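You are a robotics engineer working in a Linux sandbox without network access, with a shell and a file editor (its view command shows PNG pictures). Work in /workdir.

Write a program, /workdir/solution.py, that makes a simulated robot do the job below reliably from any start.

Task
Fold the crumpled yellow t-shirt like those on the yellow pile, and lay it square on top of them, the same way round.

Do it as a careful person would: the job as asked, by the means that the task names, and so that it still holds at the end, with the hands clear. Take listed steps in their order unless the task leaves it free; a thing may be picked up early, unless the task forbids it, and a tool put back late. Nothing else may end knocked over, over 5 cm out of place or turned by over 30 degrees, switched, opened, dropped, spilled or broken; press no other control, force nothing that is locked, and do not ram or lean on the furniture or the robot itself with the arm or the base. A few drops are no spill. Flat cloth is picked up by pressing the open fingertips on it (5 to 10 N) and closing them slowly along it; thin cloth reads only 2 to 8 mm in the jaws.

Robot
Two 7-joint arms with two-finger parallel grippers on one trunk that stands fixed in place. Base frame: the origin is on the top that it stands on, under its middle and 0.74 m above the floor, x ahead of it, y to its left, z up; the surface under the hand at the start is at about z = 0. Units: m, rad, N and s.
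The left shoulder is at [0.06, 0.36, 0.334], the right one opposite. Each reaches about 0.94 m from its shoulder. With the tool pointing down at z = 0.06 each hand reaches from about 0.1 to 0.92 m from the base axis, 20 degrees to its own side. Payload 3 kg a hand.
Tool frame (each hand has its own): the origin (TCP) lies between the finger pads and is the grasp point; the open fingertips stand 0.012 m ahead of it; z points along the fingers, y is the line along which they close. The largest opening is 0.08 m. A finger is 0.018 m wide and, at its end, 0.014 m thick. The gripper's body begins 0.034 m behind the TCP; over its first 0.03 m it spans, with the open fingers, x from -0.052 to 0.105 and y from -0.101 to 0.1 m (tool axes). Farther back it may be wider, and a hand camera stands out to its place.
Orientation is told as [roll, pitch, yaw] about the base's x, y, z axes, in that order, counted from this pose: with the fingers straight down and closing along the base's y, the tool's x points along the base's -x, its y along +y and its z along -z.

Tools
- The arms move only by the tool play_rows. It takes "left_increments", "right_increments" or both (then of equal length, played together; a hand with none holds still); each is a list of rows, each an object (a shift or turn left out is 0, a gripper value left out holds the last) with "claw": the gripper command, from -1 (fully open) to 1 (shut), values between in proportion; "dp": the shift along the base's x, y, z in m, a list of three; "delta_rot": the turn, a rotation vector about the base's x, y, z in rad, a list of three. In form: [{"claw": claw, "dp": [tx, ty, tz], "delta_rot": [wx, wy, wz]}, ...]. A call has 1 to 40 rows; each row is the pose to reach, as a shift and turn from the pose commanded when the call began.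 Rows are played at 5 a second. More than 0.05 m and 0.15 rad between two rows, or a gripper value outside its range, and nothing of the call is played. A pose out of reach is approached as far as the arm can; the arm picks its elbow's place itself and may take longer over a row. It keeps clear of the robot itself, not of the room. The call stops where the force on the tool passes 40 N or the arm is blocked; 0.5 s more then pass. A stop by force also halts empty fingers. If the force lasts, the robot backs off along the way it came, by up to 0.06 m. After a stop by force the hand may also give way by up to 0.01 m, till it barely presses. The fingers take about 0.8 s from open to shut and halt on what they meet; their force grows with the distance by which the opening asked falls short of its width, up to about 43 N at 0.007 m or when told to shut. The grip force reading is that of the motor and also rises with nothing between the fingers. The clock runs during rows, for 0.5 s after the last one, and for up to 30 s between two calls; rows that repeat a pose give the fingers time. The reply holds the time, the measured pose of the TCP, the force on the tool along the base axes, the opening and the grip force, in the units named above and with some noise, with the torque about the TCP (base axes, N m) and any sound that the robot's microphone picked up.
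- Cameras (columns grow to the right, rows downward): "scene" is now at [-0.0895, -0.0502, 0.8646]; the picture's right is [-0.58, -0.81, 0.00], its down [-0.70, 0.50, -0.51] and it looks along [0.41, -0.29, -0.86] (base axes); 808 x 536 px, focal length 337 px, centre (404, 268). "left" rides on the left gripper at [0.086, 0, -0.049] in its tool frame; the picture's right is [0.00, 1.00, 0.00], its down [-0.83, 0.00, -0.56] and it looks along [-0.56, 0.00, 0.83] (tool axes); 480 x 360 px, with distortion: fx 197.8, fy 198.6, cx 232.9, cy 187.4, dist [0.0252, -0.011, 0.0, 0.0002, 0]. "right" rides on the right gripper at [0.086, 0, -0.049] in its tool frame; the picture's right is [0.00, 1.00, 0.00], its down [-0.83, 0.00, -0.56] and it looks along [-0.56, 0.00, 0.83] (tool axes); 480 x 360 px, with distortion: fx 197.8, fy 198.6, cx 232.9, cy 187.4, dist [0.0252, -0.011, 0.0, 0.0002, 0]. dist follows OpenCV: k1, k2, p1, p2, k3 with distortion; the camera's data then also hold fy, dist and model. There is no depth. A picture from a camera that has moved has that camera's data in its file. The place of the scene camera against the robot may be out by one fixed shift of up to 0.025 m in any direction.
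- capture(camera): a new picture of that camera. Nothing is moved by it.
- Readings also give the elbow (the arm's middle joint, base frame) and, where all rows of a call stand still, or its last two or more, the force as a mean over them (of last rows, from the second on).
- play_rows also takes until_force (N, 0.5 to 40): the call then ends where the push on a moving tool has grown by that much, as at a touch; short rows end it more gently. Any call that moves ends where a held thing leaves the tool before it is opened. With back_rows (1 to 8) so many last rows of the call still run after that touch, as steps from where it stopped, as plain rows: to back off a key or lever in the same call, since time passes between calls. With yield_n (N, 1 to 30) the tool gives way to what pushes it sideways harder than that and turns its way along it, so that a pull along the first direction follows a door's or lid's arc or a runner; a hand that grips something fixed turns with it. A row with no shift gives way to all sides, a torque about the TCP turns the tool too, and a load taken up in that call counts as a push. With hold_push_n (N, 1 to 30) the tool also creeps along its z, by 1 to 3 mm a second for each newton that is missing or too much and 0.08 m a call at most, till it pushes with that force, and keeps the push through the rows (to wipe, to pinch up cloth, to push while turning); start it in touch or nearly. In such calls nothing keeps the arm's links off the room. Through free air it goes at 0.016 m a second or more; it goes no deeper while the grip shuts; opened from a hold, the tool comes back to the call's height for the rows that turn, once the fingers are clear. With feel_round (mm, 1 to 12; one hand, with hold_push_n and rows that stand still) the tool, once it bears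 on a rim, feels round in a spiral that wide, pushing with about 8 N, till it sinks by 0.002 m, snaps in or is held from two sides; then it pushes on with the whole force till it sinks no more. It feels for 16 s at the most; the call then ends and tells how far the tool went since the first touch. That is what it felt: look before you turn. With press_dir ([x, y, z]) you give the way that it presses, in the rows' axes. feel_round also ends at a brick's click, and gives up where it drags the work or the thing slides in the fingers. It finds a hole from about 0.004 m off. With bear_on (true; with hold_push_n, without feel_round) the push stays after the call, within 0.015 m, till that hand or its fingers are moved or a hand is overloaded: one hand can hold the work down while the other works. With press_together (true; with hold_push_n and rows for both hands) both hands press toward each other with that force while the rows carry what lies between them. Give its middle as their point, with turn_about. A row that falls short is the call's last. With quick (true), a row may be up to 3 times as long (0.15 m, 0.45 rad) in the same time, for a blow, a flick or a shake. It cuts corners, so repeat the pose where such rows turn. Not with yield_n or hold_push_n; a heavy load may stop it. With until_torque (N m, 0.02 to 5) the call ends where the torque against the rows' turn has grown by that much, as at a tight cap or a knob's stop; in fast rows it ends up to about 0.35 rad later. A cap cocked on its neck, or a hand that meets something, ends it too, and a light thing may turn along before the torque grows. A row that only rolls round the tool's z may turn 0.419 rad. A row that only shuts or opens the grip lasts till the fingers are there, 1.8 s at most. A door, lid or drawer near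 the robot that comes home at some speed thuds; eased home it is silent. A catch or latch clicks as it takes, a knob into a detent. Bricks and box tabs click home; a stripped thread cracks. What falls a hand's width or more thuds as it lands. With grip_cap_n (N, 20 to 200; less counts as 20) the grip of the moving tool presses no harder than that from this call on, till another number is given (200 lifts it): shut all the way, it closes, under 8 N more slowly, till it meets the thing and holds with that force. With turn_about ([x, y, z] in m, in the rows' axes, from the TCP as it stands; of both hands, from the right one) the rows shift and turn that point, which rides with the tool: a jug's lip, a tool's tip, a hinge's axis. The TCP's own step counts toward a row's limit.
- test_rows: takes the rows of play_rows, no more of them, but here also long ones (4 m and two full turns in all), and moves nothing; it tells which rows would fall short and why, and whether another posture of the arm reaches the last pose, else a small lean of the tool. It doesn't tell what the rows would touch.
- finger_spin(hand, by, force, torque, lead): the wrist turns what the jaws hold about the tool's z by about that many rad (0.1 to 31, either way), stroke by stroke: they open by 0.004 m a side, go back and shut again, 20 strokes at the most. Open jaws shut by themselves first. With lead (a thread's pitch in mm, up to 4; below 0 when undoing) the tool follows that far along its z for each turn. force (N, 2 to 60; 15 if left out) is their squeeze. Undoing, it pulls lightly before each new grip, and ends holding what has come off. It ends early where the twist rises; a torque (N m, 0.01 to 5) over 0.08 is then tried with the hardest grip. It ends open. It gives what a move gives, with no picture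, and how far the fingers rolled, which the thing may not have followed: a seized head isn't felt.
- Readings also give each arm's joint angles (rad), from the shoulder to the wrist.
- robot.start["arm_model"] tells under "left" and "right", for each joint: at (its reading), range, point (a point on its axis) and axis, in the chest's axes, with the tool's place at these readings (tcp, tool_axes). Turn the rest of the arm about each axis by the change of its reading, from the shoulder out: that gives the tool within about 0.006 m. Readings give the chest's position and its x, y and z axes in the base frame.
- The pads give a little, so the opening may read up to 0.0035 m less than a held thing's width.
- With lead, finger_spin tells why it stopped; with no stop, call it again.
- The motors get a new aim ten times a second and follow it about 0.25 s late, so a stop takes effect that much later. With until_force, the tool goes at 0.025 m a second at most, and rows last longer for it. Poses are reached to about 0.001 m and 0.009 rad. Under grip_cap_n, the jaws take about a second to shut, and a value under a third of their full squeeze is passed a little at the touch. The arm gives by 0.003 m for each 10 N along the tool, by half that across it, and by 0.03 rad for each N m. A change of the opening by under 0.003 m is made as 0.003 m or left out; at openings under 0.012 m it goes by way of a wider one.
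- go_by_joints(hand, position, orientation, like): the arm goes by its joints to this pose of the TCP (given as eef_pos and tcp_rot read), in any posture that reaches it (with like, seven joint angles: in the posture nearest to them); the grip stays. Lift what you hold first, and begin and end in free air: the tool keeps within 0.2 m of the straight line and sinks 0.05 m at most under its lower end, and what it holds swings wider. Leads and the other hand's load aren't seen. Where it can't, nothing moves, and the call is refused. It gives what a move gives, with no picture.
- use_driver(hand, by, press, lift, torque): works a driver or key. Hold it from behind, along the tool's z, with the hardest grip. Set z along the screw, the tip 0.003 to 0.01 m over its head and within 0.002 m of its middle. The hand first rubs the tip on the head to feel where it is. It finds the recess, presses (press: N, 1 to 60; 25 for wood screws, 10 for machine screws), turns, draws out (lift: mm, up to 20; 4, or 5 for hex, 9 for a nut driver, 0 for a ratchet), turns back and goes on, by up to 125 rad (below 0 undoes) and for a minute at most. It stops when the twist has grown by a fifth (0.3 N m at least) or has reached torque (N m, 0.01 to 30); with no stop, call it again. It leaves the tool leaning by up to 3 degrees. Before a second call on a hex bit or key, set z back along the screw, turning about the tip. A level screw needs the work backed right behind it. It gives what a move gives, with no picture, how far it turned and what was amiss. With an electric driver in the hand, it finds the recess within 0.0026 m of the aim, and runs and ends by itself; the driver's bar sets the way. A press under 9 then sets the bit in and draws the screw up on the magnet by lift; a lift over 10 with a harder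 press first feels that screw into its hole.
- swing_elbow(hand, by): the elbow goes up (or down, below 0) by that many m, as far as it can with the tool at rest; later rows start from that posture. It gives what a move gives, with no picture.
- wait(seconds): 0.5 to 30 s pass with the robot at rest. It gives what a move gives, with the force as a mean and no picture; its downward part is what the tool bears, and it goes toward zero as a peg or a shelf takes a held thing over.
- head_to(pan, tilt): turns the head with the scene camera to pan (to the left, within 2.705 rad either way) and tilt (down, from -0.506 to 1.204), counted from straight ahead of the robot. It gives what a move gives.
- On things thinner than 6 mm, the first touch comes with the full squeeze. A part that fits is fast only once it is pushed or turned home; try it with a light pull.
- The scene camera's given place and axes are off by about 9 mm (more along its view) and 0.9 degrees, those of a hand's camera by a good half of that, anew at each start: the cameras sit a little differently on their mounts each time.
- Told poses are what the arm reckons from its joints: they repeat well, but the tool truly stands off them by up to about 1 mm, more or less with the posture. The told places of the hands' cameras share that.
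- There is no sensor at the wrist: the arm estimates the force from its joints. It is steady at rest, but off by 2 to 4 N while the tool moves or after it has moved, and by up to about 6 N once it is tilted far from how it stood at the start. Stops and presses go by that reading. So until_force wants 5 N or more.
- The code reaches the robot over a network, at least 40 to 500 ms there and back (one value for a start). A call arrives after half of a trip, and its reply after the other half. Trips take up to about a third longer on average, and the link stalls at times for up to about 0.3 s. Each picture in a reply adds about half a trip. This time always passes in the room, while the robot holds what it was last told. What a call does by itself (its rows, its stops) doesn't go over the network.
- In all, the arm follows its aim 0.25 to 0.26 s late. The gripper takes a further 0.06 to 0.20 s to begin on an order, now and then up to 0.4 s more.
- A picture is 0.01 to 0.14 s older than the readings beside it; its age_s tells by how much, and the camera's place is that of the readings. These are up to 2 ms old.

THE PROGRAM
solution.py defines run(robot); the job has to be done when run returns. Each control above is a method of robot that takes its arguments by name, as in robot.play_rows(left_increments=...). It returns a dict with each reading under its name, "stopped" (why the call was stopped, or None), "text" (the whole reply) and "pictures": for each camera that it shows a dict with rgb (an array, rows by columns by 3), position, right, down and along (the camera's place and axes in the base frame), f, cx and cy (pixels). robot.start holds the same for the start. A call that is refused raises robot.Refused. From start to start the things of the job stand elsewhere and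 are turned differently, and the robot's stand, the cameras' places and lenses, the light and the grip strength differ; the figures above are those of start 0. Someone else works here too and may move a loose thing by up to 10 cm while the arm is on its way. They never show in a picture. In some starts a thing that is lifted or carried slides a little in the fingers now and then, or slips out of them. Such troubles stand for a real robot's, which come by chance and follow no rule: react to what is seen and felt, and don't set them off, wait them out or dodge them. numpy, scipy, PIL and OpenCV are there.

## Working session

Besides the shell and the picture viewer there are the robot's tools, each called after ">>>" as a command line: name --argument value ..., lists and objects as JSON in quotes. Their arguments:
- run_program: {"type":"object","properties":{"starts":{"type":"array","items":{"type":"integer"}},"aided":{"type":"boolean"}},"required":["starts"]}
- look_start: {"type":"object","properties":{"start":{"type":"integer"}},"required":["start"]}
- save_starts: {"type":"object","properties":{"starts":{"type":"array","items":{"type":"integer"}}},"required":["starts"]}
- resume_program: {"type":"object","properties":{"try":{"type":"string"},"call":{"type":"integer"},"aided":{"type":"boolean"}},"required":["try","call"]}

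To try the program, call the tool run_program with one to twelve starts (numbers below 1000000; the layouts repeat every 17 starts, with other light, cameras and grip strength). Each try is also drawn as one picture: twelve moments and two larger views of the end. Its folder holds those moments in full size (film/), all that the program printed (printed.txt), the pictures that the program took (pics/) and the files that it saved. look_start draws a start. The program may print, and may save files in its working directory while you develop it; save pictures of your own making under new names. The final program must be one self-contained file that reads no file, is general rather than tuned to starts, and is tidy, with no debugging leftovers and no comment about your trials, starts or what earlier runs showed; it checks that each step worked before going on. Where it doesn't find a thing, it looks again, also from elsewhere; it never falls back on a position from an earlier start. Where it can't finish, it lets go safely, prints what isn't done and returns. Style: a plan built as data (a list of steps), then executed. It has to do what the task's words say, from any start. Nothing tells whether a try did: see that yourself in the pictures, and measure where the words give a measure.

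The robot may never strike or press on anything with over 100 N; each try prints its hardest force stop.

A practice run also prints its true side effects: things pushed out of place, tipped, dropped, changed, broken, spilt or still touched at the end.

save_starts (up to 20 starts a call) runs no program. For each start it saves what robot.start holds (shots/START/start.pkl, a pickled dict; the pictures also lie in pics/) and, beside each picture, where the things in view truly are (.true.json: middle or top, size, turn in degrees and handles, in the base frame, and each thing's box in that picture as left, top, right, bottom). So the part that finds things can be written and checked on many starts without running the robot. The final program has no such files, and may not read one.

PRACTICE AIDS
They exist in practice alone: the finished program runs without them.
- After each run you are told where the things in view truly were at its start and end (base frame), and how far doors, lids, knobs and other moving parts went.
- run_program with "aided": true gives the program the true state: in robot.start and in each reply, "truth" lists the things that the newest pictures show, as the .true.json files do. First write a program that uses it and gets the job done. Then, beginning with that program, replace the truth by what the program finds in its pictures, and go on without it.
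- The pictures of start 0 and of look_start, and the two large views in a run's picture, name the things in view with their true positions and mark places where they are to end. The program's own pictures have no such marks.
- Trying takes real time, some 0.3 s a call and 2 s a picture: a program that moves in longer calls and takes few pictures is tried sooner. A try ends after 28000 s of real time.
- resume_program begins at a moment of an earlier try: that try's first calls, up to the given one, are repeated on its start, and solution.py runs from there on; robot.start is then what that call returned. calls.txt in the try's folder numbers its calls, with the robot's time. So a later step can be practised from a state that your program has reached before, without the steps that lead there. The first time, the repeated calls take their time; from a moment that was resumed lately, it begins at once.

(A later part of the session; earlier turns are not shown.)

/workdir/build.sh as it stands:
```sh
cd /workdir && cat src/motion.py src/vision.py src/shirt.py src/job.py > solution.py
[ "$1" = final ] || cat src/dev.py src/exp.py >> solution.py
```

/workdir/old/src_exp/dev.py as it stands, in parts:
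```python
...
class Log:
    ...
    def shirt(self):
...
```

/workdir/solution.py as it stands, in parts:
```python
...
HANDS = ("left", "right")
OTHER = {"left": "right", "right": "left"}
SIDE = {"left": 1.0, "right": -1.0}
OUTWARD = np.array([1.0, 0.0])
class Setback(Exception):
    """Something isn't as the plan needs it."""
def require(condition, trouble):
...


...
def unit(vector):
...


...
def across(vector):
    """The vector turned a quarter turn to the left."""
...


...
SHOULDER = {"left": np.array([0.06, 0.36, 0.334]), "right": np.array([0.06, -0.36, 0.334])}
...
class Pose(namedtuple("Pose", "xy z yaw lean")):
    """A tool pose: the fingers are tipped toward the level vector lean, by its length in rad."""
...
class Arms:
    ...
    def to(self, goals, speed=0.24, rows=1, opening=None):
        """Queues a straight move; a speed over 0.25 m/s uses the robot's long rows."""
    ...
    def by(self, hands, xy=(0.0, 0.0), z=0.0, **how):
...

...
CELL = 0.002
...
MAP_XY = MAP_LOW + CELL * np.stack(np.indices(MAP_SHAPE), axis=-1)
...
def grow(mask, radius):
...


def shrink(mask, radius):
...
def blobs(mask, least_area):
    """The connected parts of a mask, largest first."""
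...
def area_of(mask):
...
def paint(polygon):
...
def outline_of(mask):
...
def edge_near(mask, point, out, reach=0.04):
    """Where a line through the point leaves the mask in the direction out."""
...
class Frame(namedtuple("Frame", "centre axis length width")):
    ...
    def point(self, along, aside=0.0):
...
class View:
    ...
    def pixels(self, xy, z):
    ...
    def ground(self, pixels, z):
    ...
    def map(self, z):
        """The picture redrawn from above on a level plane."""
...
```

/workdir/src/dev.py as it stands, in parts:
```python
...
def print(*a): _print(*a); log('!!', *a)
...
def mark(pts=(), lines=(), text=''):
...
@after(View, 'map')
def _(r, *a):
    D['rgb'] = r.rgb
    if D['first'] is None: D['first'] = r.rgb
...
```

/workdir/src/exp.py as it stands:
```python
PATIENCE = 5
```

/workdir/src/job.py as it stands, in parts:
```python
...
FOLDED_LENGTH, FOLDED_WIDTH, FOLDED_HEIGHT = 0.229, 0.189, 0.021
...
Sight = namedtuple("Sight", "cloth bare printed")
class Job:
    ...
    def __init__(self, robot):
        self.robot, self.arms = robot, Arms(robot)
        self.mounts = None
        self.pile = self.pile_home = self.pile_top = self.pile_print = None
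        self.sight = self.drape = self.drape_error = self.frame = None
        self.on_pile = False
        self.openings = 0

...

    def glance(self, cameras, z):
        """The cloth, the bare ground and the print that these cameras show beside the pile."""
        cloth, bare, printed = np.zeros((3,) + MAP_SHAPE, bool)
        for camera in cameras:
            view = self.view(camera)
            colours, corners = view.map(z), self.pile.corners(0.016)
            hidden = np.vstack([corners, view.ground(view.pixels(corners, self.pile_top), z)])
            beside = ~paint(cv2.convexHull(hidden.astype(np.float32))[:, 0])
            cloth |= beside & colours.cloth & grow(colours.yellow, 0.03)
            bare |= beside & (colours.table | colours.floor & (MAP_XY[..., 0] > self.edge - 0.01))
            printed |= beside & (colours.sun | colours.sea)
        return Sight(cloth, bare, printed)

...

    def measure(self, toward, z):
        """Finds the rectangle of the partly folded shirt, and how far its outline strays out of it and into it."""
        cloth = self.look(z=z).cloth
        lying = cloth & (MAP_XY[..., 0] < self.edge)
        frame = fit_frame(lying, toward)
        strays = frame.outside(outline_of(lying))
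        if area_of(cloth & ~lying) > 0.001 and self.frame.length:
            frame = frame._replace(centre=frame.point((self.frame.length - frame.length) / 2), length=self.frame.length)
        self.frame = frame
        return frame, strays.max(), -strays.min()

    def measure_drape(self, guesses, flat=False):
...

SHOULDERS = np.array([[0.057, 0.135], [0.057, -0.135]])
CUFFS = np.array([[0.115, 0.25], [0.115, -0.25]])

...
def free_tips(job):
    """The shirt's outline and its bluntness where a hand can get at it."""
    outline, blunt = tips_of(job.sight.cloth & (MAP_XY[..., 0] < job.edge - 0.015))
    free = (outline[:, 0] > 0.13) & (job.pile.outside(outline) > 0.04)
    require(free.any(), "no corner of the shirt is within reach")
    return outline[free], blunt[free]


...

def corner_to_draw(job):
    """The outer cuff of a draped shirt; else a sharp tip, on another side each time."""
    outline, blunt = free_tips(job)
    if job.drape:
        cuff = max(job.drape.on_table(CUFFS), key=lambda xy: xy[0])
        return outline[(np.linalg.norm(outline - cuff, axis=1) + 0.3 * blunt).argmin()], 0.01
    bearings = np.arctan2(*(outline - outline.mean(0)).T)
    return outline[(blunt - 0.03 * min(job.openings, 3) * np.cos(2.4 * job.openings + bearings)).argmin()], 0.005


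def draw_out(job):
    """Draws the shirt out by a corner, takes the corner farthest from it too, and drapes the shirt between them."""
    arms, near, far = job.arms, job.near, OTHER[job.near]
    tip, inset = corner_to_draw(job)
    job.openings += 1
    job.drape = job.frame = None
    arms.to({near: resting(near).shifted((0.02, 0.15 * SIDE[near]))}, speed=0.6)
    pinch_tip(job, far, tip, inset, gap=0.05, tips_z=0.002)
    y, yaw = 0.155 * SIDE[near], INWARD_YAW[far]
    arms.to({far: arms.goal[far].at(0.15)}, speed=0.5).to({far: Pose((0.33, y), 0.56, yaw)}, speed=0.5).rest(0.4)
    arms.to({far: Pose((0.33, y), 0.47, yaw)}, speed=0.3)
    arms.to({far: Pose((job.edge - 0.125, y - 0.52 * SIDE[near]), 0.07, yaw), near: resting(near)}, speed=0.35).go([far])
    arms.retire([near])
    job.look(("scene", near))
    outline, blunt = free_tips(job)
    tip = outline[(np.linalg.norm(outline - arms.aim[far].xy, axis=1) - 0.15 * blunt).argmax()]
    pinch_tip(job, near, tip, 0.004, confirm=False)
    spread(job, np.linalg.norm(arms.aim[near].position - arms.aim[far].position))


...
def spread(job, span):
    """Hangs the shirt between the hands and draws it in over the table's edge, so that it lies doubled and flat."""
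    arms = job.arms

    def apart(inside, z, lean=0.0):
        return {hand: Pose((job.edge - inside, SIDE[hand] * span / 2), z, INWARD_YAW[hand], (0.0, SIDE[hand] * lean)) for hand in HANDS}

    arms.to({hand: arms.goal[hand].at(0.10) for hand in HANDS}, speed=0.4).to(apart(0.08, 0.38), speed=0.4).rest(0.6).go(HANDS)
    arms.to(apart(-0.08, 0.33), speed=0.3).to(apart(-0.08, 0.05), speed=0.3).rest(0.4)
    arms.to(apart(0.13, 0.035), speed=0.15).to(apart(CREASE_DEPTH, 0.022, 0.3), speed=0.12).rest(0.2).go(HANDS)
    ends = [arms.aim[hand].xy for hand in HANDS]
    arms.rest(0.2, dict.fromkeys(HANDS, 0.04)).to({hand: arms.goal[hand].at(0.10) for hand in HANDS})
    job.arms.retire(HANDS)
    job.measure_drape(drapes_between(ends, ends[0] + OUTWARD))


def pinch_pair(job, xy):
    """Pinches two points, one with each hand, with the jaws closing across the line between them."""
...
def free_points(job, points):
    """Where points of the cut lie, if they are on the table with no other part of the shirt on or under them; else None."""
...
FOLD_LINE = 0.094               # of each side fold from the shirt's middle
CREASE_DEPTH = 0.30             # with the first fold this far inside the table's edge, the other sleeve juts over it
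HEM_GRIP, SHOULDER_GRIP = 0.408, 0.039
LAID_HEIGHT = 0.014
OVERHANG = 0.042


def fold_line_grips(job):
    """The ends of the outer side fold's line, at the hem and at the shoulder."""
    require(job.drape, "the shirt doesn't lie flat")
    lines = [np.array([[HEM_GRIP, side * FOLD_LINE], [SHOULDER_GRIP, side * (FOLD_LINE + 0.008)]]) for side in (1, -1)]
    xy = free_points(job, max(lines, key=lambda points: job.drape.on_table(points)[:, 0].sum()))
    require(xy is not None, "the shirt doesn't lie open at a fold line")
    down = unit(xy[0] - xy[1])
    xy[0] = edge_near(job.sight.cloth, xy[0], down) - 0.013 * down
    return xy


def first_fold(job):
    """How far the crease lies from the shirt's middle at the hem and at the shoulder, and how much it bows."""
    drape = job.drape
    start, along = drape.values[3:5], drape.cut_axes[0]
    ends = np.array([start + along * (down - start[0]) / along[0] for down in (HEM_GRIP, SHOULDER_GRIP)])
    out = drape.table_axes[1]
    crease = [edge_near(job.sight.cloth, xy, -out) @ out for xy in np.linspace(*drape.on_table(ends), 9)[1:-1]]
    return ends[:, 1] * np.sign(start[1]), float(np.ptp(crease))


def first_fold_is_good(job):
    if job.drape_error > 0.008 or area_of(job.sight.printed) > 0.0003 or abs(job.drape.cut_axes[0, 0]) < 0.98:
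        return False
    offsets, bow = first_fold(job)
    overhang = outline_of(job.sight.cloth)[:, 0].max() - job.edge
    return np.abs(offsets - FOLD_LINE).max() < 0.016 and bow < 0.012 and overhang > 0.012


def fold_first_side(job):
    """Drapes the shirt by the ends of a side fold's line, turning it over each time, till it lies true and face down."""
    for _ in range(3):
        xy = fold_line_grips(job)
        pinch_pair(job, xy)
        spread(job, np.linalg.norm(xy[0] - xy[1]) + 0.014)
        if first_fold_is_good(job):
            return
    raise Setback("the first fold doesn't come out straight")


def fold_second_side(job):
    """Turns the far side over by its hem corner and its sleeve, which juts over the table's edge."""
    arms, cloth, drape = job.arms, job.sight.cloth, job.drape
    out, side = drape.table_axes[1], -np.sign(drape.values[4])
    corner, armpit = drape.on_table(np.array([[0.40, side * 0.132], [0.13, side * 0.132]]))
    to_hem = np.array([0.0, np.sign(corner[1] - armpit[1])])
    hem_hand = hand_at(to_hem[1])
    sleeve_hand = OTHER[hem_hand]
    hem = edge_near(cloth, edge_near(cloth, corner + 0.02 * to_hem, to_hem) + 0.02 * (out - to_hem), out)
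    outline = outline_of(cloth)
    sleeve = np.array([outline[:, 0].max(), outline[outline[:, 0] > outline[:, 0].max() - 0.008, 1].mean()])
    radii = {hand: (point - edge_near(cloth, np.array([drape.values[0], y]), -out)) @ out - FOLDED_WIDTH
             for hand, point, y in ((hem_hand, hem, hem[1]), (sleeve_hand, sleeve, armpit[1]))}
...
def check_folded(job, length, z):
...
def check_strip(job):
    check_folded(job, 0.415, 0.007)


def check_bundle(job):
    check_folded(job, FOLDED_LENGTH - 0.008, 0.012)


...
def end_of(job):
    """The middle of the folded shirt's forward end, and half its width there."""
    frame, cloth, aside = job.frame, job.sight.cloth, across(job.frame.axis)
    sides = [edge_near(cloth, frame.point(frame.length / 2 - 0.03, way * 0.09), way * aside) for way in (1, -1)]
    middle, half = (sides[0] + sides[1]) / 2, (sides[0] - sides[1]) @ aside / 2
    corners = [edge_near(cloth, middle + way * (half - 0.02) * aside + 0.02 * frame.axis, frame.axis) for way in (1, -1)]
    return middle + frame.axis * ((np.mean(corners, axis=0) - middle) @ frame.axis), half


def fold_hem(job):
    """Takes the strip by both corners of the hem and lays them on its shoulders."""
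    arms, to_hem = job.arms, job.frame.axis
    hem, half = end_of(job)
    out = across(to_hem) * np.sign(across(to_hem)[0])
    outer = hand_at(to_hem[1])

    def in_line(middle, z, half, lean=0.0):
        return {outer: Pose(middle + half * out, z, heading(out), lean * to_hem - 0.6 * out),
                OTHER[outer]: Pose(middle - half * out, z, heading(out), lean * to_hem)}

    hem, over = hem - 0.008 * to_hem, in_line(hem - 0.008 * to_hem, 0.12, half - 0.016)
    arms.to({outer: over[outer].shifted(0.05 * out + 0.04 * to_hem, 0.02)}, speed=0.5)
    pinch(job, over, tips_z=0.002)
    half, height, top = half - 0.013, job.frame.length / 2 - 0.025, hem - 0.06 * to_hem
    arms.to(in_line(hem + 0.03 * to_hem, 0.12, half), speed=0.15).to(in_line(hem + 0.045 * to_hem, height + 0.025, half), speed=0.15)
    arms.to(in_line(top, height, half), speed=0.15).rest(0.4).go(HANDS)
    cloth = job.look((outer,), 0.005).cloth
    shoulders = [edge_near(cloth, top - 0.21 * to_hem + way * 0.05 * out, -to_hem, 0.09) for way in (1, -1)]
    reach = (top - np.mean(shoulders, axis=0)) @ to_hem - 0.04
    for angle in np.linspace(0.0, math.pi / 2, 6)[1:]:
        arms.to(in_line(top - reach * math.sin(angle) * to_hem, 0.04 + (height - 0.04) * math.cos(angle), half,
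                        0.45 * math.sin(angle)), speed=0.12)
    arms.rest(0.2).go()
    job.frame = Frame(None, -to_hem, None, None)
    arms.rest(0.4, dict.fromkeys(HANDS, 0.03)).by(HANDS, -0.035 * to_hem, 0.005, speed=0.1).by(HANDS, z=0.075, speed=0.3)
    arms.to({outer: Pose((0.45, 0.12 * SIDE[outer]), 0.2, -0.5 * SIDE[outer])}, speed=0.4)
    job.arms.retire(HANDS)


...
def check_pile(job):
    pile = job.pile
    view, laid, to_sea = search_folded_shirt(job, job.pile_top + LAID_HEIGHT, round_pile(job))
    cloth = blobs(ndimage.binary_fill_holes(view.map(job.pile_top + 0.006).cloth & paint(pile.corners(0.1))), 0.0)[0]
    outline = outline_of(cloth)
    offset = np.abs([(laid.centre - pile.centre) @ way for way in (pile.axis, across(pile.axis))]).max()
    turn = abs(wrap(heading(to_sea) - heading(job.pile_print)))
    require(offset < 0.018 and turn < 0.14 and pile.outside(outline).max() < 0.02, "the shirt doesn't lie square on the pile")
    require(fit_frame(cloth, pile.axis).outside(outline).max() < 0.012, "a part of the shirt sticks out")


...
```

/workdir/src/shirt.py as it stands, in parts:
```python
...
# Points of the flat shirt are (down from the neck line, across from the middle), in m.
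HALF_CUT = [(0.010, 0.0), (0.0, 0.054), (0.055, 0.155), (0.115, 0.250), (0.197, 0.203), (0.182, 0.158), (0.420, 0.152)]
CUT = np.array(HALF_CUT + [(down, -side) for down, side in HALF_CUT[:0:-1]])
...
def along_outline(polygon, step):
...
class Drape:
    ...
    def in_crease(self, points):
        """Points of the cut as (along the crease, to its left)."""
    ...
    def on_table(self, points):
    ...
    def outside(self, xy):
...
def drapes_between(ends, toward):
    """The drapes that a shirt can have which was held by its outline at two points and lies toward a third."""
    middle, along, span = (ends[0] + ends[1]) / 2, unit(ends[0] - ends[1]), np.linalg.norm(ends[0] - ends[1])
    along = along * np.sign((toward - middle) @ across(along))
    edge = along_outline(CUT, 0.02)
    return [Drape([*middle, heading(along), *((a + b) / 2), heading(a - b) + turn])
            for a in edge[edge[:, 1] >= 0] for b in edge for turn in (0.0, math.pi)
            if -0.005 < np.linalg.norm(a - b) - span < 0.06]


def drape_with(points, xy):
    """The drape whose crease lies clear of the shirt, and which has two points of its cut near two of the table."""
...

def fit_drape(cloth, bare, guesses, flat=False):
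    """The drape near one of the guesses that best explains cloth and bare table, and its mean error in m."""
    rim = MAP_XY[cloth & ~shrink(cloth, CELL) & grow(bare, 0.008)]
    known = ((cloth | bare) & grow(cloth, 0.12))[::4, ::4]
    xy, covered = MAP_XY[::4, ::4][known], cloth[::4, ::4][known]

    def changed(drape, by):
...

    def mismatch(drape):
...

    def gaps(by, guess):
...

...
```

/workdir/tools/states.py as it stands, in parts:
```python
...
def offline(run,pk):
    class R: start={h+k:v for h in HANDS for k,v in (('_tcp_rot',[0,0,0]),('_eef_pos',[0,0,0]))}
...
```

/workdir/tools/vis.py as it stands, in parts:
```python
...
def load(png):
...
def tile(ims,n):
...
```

```bash
cd /workdir && cp -r src old/src_044 && python - <<'E'
def sub(s,a,b):
    assert s.count(a)==1,(s.count(a),a); return s.replace(a,b)
s=open('src/shirt.py').read()
s=sub(s,"[(0.010, 0.0), (0.0, 0.054), (0.055, 0.155), (0.115, 0.250), (0.197, 0.203), (0.182, 0.158), (0.420, 0.152)]",
 "[(0.014, 0.0), (0.0, 0.049), (0.046, 0.163), (0.099, 0.246), (0.189, 0.197), (0.178, 0.158), (0.430, 0.156)]")
open('src/shirt.py','w').write(s)
s=open('src/job.py').read()
a=s.index('    def glance(self, cameras, z):'); b=s.index('    def measure(self, toward, z):')
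s=s[:a]+'''    def glance(self, camera, z):
        """The cloth, the bare ground and the print that a camera shows beside the pile."""
        view = self.view(camera)
        colours, corners = view.map(z), self.pile.corners(0.016)
        hidden = np.vstack([corners, view.ground(view.pixels(corners, self.pile_top), z)])
        beside = ~paint(cv2.convexHull(hidden.astype(np.float32))[:, 0])
        return beside & np.array([colours.cloth & grow(colours.yellow, 0.03),
                                  colours.table | colours.floor & (MAP_XY[..., 0] > self.edge - 0.01), colours.sun | colours.sea])

    def look(self, cameras=("scene",), z=0.004):
        """Finds the loose shirt, taking its outline to lie at height z."""
        glances = [self.glance(camera, z) for camera in cameras]
        cloth, bare, printed = np.any(glances, axis=0)
        filled = ndimage.binary_fill_holes(shrink(grow(cloth & ~bare, 0.004), 0.004))
        found = blobs(grow(shrink(filled, CELL), CELL), 0.004)
        require(found, "the shirt isn't in view")
        self.sight = Sight(found[0], bare & ~found[0], printed & shrink(found[0], 0.006))
        self.last_glance = cameras[0], z, glances[0]
        return self.sight

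    def confirm_unmoved(self):
        camera, z, (was_cloth, was_bare, _) = self.last_glance
        cloth, bare, _ = self.glance(camera, z)
        changed = (cloth & was_bare | bare & was_cloth) & grow(self.sight.cloth, 0.1)
        require(area_of(shrink(changed, 0.008)) < 0.0003, "the shirt has been moved")

'''+s[b:]
s=sub(s,"self.sight = self.drape = self.drape_error = self.frame = None","self.sight = self.last_glance = self.drape = self.drape_error = self.frame = None")
s=sub(s,"SHOULDERS = np.array([[0.057, 0.135], [0.057, -0.135]])\nCUFFS = np.array([[0.115, 0.25], [0.115, -0.25]])",
 "SHOULDERS = np.array([[0.052, 0.135], [0.052, -0.135]])\nCUFFS = np.array([[0.099, 0.246], [0.099, -0.246]])\nBASE_CLEARANCE = 0.21           # a hand gets no nearer to the foot of an arm")
s=sub(s,"    free = (outline[:, 0] > 0.13) & (job.pile.outside(outline) > 0.04)\n",
 "    from_arms = np.min([np.linalg.norm(outline - SHOULDER[hand][:2], axis=1) for hand in HANDS], axis=0)\n    free = (outline[:, 0] > 0.13) & (from_arms > BASE_CLEARANCE) & (job.pile.outside(outline) > 0.04)\n")
s=sub(s,'''    """The outer cuff of a draped shirt; else a sharp tip, on another side each time."""
    outline, blunt = free_tips(job)
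    if job.drape:
        cuff = max(job.drape.on_table(CUFFS), key=lambda xy: xy[0])
        return outline[(np.linalg.norm(outline - cuff, axis=1) + 0.3 * blunt).argmin()], 0.01
''','''    """A cuff that juts out of a draped shirt; else a sharp tip, on another side each time."""
    outline, blunt = free_tips(job)
    if job.drape:
        off_cuff = np.linalg.norm(outline[:, None] - job.drape.on_table(CUFFS), axis=2).min(1)
        best = (off_cuff + 0.3 * blunt - 0.3 * outline[:, 0]).argmin()
        if off_cuff[best] < 0.045:
            return outline[best], 0.01
''')
s=sub(s,"apart(CREASE_DEPTH, 0.022, 0.3)","apart(CREASE_DEPTH, 0.025, 0.3)")
s=sub(s,"HEM_GRIP, SHOULDER_GRIP = 0.408, 0.039","HEM_GRIP, SHOULDER_GRIP = 0.417, 0.038\nHALF_WIDTH = 0.158              # of the flat shirt's body")
s=sub(s,"OVERHANG = 0.042","OVERHANG = 0.045")
a=s.index('def fold_line_grips(job):'); b=s.index('def fold_second_side(job):')
s=s[:a]+'''def fold_line_grips(job):
    """The ends of a side fold's line, at the hem and at the shoulder, and whether it is the outer one."""
    require(job.drape, "the shirt doesn't lie flat")
    lines = [np.array([[HEM_GRIP, side * FOLD_LINE], [SHOULDER_GRIP, side * (FOLD_LINE + 0.008)]]) for side in (1, -1)]
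    outer, inner = (free_points(job, line) for line in sorted(lines, key=lambda line: -job.drape.on_table(line)[:, 0].sum()))
    xy = inner if outer is None else outer
    require(xy is not None, "the shirt doesn't lie open at a fold line")
    down = unit(xy[0] - xy[1])
    xy[0] = edge_near(job.sight.cloth, xy[0], down) - 0.013 * down
    return xy, outer is not None


def first_fold(job):
    """How far the crease is off the fold line, from the hem to the neck, and how much it bows."""
    drape, cloth = job.drape, job.sight.cloth
    out, side = drape.table_axes[1], -np.sign(drape.values[4])
    seam = [edge_near(cloth, drape.on_table(np.array([down, side * HALF_WIDTH])), out) for down in (0.40, 0.31, 0.22)]
    crease = [edge_near(cloth, xy - (HALF_WIDTH + FOLD_LINE) * out, -out) for xy in seam]
    offsets = np.append((np.array(seam) - crease) @ out - HALF_WIDTH, abs(drape.in_crease([SHOULDER_GRIP, 0.0])[1]))
    ends = drape.on_table(np.array([[HEM_GRIP, -side * FOLD_LINE], [SHOULDER_GRIP, -side * FOLD_LINE]]))
    return offsets - FOLD_LINE, np.ptp([edge_near(cloth, xy, -out) @ out for xy in np.linspace(*ends, 9)[1:-1]])


def first_fold_is_good(job):
    if job.drape_error > 0.005 or area_of(job.sight.printed) > 0.0003 or abs(job.drape.cut_axes[0, 0]) < 0.98:
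        return False
    offsets, bow = first_fold(job)
    overhang = outline_of(job.sight.cloth)[:, 0].max() - job.edge
    return np.abs(offsets).max() < 0.011 and bow < 0.012 and overhang > 0.01


def fold_first_side(job):
    """Drapes the shirt by the ends of a side fold's line, turning it over each time, till it lies true and face down.

    Only the outer line leaves the folded side on top."""
    for _ in range(5):
        xy, outer = fold_line_grips(job)
        pinch_pair(job, xy)
        spread(job, np.linalg.norm(xy[0] - xy[1]) + 0.014)
        if outer and first_fold_is_good(job):
            return
    raise Setback("the first fold doesn't come out straight")


'''+s[b:]
s=sub(s,"[[0.40, side * 0.132], [0.13, side * 0.132]]","[[0.41, side * 0.136], [0.13, side * 0.136]]")
s=sub(s,"check_folded(job, 0.415, 0.007)","check_folded(job, 0.425, 0.007)")
s=sub(s,"check_folded(job, FOLDED_LENGTH - 0.008, 0.012)","check_folded(job, 0.215, 0.012)")
s=sub(s,'''    return middle + frame.axis * ((np.mean(corners, axis=0) - middle) @ frame.axis), half
''','''    return middle + frame.axis * np.min((corners - middle) @ frame.axis), half
''')
s=sub(s,"hem, over = hem - 0.008 * to_hem, in_line(hem - 0.008 * to_hem, 0.12, half - 0.016)","hem, over = hem - 0.009 * to_hem, in_line(hem - 0.009 * to_hem, 0.12, half - 0.016)")
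s=sub(s,"@ to_hem - 0.04\n","@ to_hem - 0.05\n")
s=sub(s,'''.by(HANDS, -0.035 * to_hem, 0.005, speed=0.1).by(HANDS, z=0.075, speed=0.3)
    arms.to({outer: Pose((0.45, 0.12 * SIDE[outer]), 0.2, -0.5 * SIDE[outer])}, speed=0.4)
''','''.by(HANDS, -0.035 * to_hem, 0.005, speed=0.1).by([outer], 0.04 * out, 0.075, speed=0.3)
    arms.to({outer: Pose((0.45, 0.12 * SIDE[outer]), 0.2, -0.5 * SIDE[outer])}, speed=0.4)
    arms.by([OTHER[outer]], 0.06 * out, 0.1, speed=0.3)
''')
s=sub(s,'''    offset = np.abs([(laid.centre - pile.centre) @ way for way in (pile.axis, across(pile.axis))]).max()
''','''    offset = np.abs([(laid.centre - pile.point(0.005)) @ way for way in (pile.axis, across(pile.axis))]).max()
''')
open('src/job.py','w').write(s)
s=open('src/dev.py').read()
s=sub(s,"def _(r, *a):\n    if r[0] is not None: mark(lines","def _(r, *a):\n    if r[0] is not None: mark(lines")
open('src/dev.py','w').write(s)
E
echo "PATIENCE = 7" > src/exp.py; sh build.sh; python -c "import ast;ast.parse(open('solution.py').read())"
cat > tools/t_new.py <<'E'
import sys; sys.path.insert(0,'/workdir/tools')
from states import *
S=pickle.load(open('/workdir/states_all.pkl','rb')); ims=[]
for s in S:
    flat=s['step']=='lay_flat'; e=s['ends']; t=f"{s['run'][9:]}#{s['call']:3d} {s['step'][:8]} {s['k']}"
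    if np.linalg.norm(e[0]-e[1])<.1: continue
    job=offline(s['run'],sorted(glob.glob(f"/workdir/runs/{s['run']}/job_*_open_out.pkl"))[-1]); pic=load(s['png']); job.picture=lambda c:pic
    job.measure_drape([drape_with(SHOULDERS,e[::w]) for w in (1,-1)] if flat else drapes_between(e,e[0]+OUTWARD),flat); t+=f' e{job.drape_error:.4f}'
    try:
        if s['step']=='open_out':
            if job.drape_error<0.009 and free_points(job,SHOULDERS) is not None: continue
            p,ins=corner_to_draw(job); xr,yr,res=(0.08,0.56),(-0.32,0.3),0.002; im=top(s['png'],s['mounts'],0.004,xr,yr,res); T=lambda P:np.round(np.column_stack([(yr[1]-P[:,1])/res,(xr[1]-P[:,0])/res])).astype(np.int32)
            if job.drape: cv2.polylines(im,[T(job.drape.on_table(along_outline(CUT,0.01)))],True,(0,160,0),1)
            cv2.circle(im,tuple(map(int,T(p[None])[0])),5,(0,0,255) if ins==0.01 else (255,0,0),-1); ims.append(im); continue
        xy,o=fold_line_grips(job); t+=f' {xy.round(3).tolist()} {o}'
        if not flat: f=first_fold(job); t+=f' {f[0].round(3)} {f[1]:.3f} {first_fold_is_good(job)}'
    except Setback as x: t+=' '+str(x)
    print(t)
cv2.imwrite('/workdir/pics/o.png',tile(ims,6))
E
python tools/t_new.py
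```

```text
34# 60 lay_flat 0 e0.0098 [[0.233, 0.128], [0.246, -0.25]] False
34#124 lay_flat 0 e0.0059 [[0.398, 0.132], [0.421, -0.244]] True
34#168 lay_flat 0 e0.0063 [[0.413, 0.138], [0.43, -0.242]] True
34#210 lay_flat 0 e0.0043 [[0.223, 0.118], [0.242, -0.255]] False
34#254 lay_flat 0 e0.0084 [[0.387, 0.12], [0.429, -0.238]] True
35# 77 lay_flat 0 e0.0088 [[0.424, 0.126], [0.454, -0.24]] True
35# 86 fold_fir 0 e0.0017 [[0.373, 0.199], [0.39, -0.18]] True [-0.012 -0.008 -0.004 -0.   ] 0.003 False
35# 96 fold_fir 1 e0.0016 [[0.385, 0.19], [0.387, -0.192]] True [ 0.003  0.003 -0.    -0.003] 0.002 True
36# 64 lay_flat 0 e0.0046 [[0.412, 0.137], [0.454, -0.237]] True
36# 73 fold_fir 0 e0.0024 [[0.371, 0.196], [0.394, -0.183]] True [-0.02  -0.006  0.002  0.005] 0.003 False
36# 83 fold_fir 1 e0.0022 [[0.382, 0.192], [0.387, -0.192]] True [-0.002 -0.001 -0.001 -0.004] 0.002 True
36#219 lay_flat 0 e0.0061 [[0.417, 0.136], [0.453, -0.238]] True
36#229 fold_fir 0 e0.0023 [[0.369, 0.192], [0.388, -0.188]] True [-0.016 -0.011 -0.005  0.   ] 0.004 False
38# 55 lay_flat 0 e0.0069 [[0.419, 0.132], [0.449, -0.244]] True
38# 65 fold_fir 0 e0.0017 [[0.37, 0.196], [0.381, -0.184]] True [-0.014 -0.006 -0.002 -0.001] 0.001 False
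38# 75 fold_fir 1 e0.0024 [[0.385, 0.19], [0.38, -0.195]] True [ 0.005  0.006  0.003 -0.004] 0.003 True
38# 84 fold_fir 2 e0.0018 [[0.386, 0.188], [0.38, -0.193]] True [ 0.004  0.004  0.002 -0.002] 0.003 False
38#127 lay_flat 0 e0.0068 [[0.42, 0.134], [0.457, -0.239]] True
38#136 fold_fir 0 e0.0016 [[0.37, 0.198], [0.4, -0.181]] True [-0.012 -0.004 -0.001  0.007] 0.004 False
38#264 lay_flat 0 e0.0060 [[0.428, 0.134], [0.452, -0.241]] True
38#274 fold_fir 0 e0.0022 [[0.364, 0.206], [0.396, -0.172]] True [-0.018 -0.004  0.004  0.009] 0.002 False
38#283 fold_fir 1 e0.0020 [[0.38, 0.186], [0.374, -0.196]] True [ 0.002  0.004 -0.002 -0.007] 0.003 True
42#145 lay_flat 0 e0.0064 [[0.409, 0.132], [0.451, -0.234]] True
42#188 lay_flat 0 e0.0063 [[0.413, 0.136], [0.46, -0.234]] True
49# 55 lay_flat 0 e0.0071 [[0.421, 0.14], [0.447, -0.237]] True
49# 64 fold_fir 0 e0.0018 [[0.374, 0.192], [0.383, -0.187]] True [-0.01  -0.008 -0.004 -0.003] 0.002 False
49# 74 fold_fir 1 e0.0019 [[0.39, 0.186], [0.375, -0.197]] True [ 0.006  0.003 -0.001 -0.008] 0.003 True
```

View /workdir/pics/o.png

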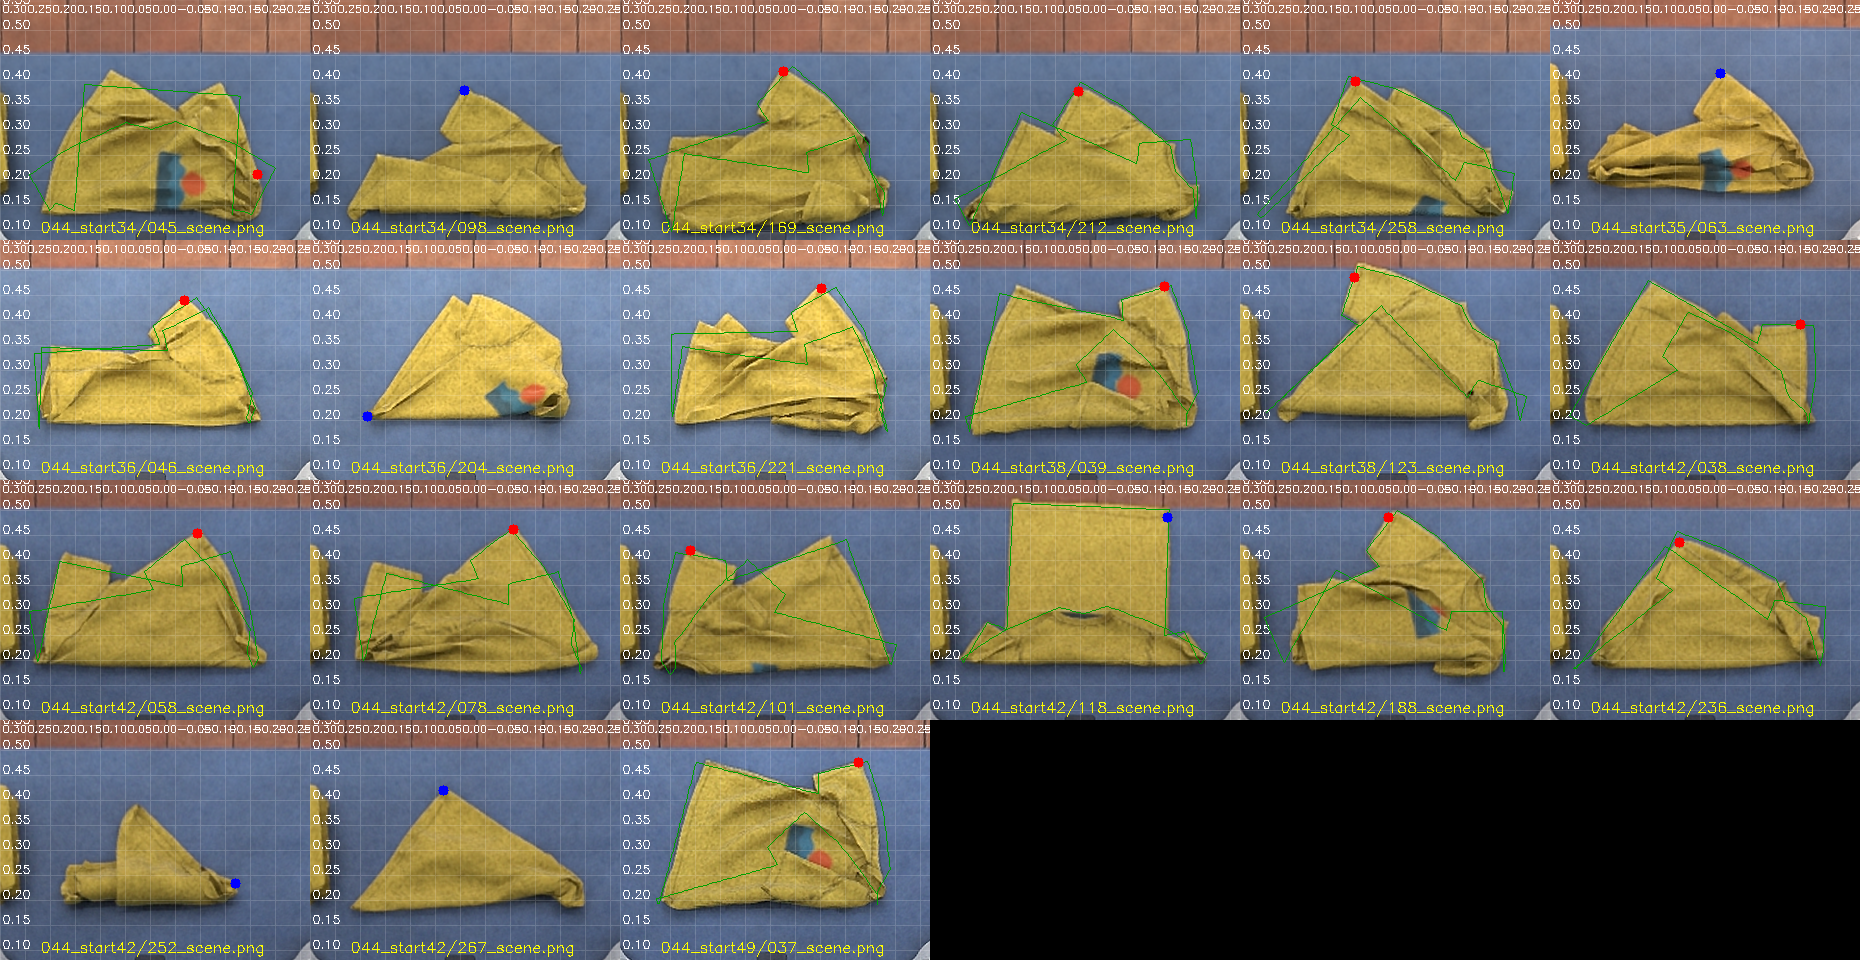

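```bash
cd /workdir && cat > tools/t_search.py <<'E'
import sys,time; sys.path.insert(0,'/workdir/tools')
import states; from states import *
S=[s for s in pickle.load(open('/workdir/states_all.pkl','rb')) if s['step']=='open_out' and np.linalg.norm(s['ends'][0]-s['ends'][1])>.1]
src=open('/workdir/src/shirt.py').read(); R=[]
for n,w in ((8,0.06),(20,0.06),(20,0.09),(60,0.09)):
    g=dict(states.__dict__); exec(src.replace('[:8]',f'[:{n}]').replace('span < 0.06',f'span < {w}'),g); t=time.time()
    R.append([g['fit_drape'](s['cloth'],s['bare'],g['drapes_between'](s['ends'],s['ends'][0]+OUTWARD))[1] for s in S]); print(n,w,(time.time()-t)/len(S))
for s,r in zip(S,np.array(R).T): print(s['png'][-27:],r.round(4))
E
python tools/t_search.py
```

```text
8 0.06 0.9389757387565844
20 0.06 1.5969959605823865
20 0.09 1.5938629959568833
60 0.09 4.073979912382184
_start34/pics/045_scene.png [0.0125 0.0125 0.0125 0.0125]
_start34/pics/098_scene.png [0.0175 0.0175 0.0175 0.0175]
_start34/pics/136_scene.png [0.0041 0.0041 0.0041 0.0041]
_start34/pics/169_scene.png [0.0071 0.0071 0.0071 0.0071]
_start34/pics/212_scene.png [0.0104 0.0104 0.0104 0.0104]
_start34/pics/258_scene.png [0.0084 0.0085 0.0085 0.0085]
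_start34/pics/272_scene.png [0.0084 0.0084 0.0084 0.0084]
_start35/pics/063_scene.png [0.0185 0.0185 0.0185 0.0185]
_start35/pics/082_scene.png [0.0032 0.0032 0.0032 0.0032]
_start36/pics/046_scene.png [0.008 0.008 0.008 0.008]
_start36/pics/066_scene.png [0.0025 0.0025 0.0025 0.0025]
_start36/pics/204_scene.png [0.0167 0.0167 0.0167 0.0167]
_start36/pics/221_scene.png [0.0126 0.0098 0.0098 0.0098]
_start36/pics/237_scene.png [0.0019 0.0019 0.0019 0.0019]
_start38/pics/039_scene.png [0.0066 0.0067 0.0067 0.0067]
_start38/pics/056_scene.png [0.0017 0.0017 0.0017 0.0017]
_start38/pics/123_scene.png [0.0067 0.0067 0.0067 0.0067]
_start38/pics/141_scene.png [0.0049 0.0049 0.0049 0.0049]
_start38/pics/283_scene.png [0.0072 0.0072 0.0072 0.0072]
_start42/pics/038_scene.png [0.0064 0.006  0.006  0.006 ]
_start42/pics/058_scene.png [0.0095 0.0095 0.0095 0.0095]
_start42/pics/078_scene.png [0.0117 0.0117 0.0117 0.0072]
_start42/pics/101_scene.png [0.0076 0.0076 0.0076 0.0076]
_start42/pics/118_scene.png [0.0025 0.0025 0.0025 0.0025]
_start42/pics/135_scene.png [0.0043 0.0043 0.0043 0.0043]
_start42/pics/159_scene.png [0.002 0.002 0.002 0.002]
_start42/pics/188_scene.png [0.0106 0.0106 0.0106 0.0105]
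_start42/pics/203_scene.png [0.0021 0.0021 0.0021 0.0021]
_start42/pics/236_scene.png [0.0075 0.0075 0.0075 0.0075]
_start42/pics/252_scene.png [0.0739 0.0739 0.072  0.0708]
_start42/pics/267_scene.png [0.0253 0.0253 0.0253 0.0253]
_start49/pics/037_scene.png [0.0082 0.0082 0.0082 0.0082]
_start49/pics/058_scene.png [0.0034 0.0034 0.0034 0.0034]
```

```bash
cd /workdir && python - <<'E'
s=open('src/job.py').read()
a=s.index('def corner_to_draw(job):'); b=s.index('def draw_out(job):')
s=s[:a]+'''def corner_to_draw(job):
    """A cuff, known by the armpit's notch beside it; else a sharp tip, on another side each time."""
    outline, blunt = free_tips(job)
    if job.openings and blunt.max() > 0.6:
        off_cuff = np.abs(np.linalg.norm(outline - outline[blunt.argmax()], axis=1) - CUFF_FROM_ARMPIT)
        best = (blunt + 3 * off_cuff).argmin()
        if blunt[best] < 0.36:
            return outline[best], 0.01
    bearings = np.arctan2(*(outline - outline.mean(0)).T)
    return outline[(blunt - 0.03 * min(job.openings, 3) * np.cos(2.4 * job.openings + bearings)).argmin()], 0.005


'''+s[b:]
s=s.replace("CUFFS = np.array([[0.099, 0.246], [0.099, -0.246]])\n","CUFF_FROM_ARMPIT = 0.11\n")
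open('src/job.py','w').write(s)
E
sed -i 's/p,ins=corner_to_draw(job);/job.openings=1; p,ins=corner_to_draw(job); o,bl=free_tips(job); print(s["png"][-26:],bl.max().round(2),bl[np.linalg.norm(o-p,axis=1).argmin()].round(2),np.linalg.norm(o[bl.argmax()]-p).round(3));/; s/^    print(t)/    pass/' tools/t_new.py; python tools/t_new.py
```

```text
start34/pics/045_scene.png 0.72 0.31 0.102
start34/pics/098_scene.png 0.76 0.31 0.111
start34/pics/169_scene.png 0.73 0.32 0.112
start34/pics/212_scene.png 0.75 0.36 0.102
start34/pics/258_scene.png 0.72 0.29 0.074
start35/pics/063_scene.png 0.76 0.32 0.105
start36/pics/046_scene.png 0.75 0.35 0.11
start36/pics/204_scene.png 0.72 0.22 0.3
start36/pics/221_scene.png 0.74 0.33 0.109
start38/pics/039_scene.png 0.76 0.3 0.107
start38/pics/123_scene.png 0.75 0.34 0.088
start42/pics/038_scene.png 0.72 0.31 0.104
start42/pics/058_scene.png 0.76 0.31 0.103
start42/pics/078_scene.png 0.78 0.33 0.117
start42/pics/101_scene.png 0.76 0.31 0.114
start42/pics/118_scene.png 0.77 0.28 0.395
start42/pics/188_scene.png 0.73 0.35 0.102
start42/pics/236_scene.png 0.6 0.33 0.037
start42/pics/252_scene.png 0.69 0.34 0.114
start42/pics/267_scene.png 0.63 0.31 0.3
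start49/pics/037_scene.png 0.75 0.3 0.105
```

View /workdir/pics/o.png

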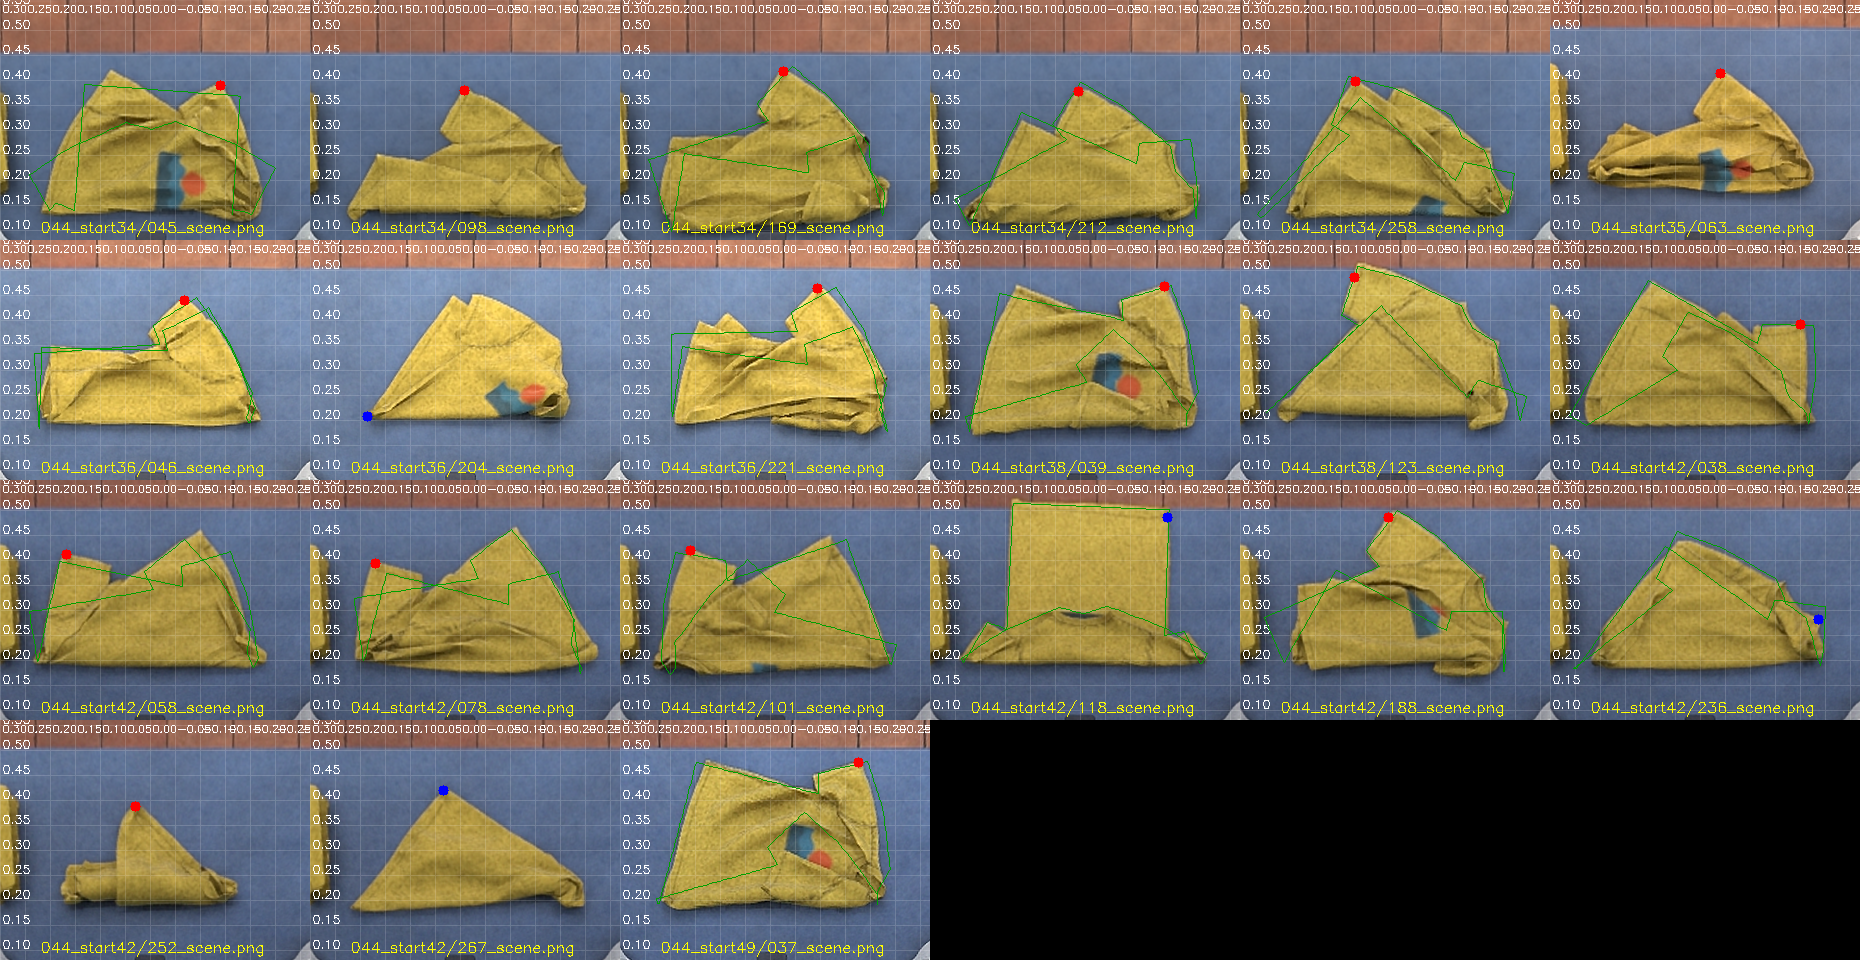

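```bash
cd /workdir && sed -i 's/blunt.max() > 0.6:/blunt.max() > 0.66:/; s/if blunt\[best\] < 0.36:/if blunt[best] < 0.39:/' src/job.py && sh build.sh && python -c "import ast;ast.parse(open('solution.py').read())"
```

```text
(no output)
```

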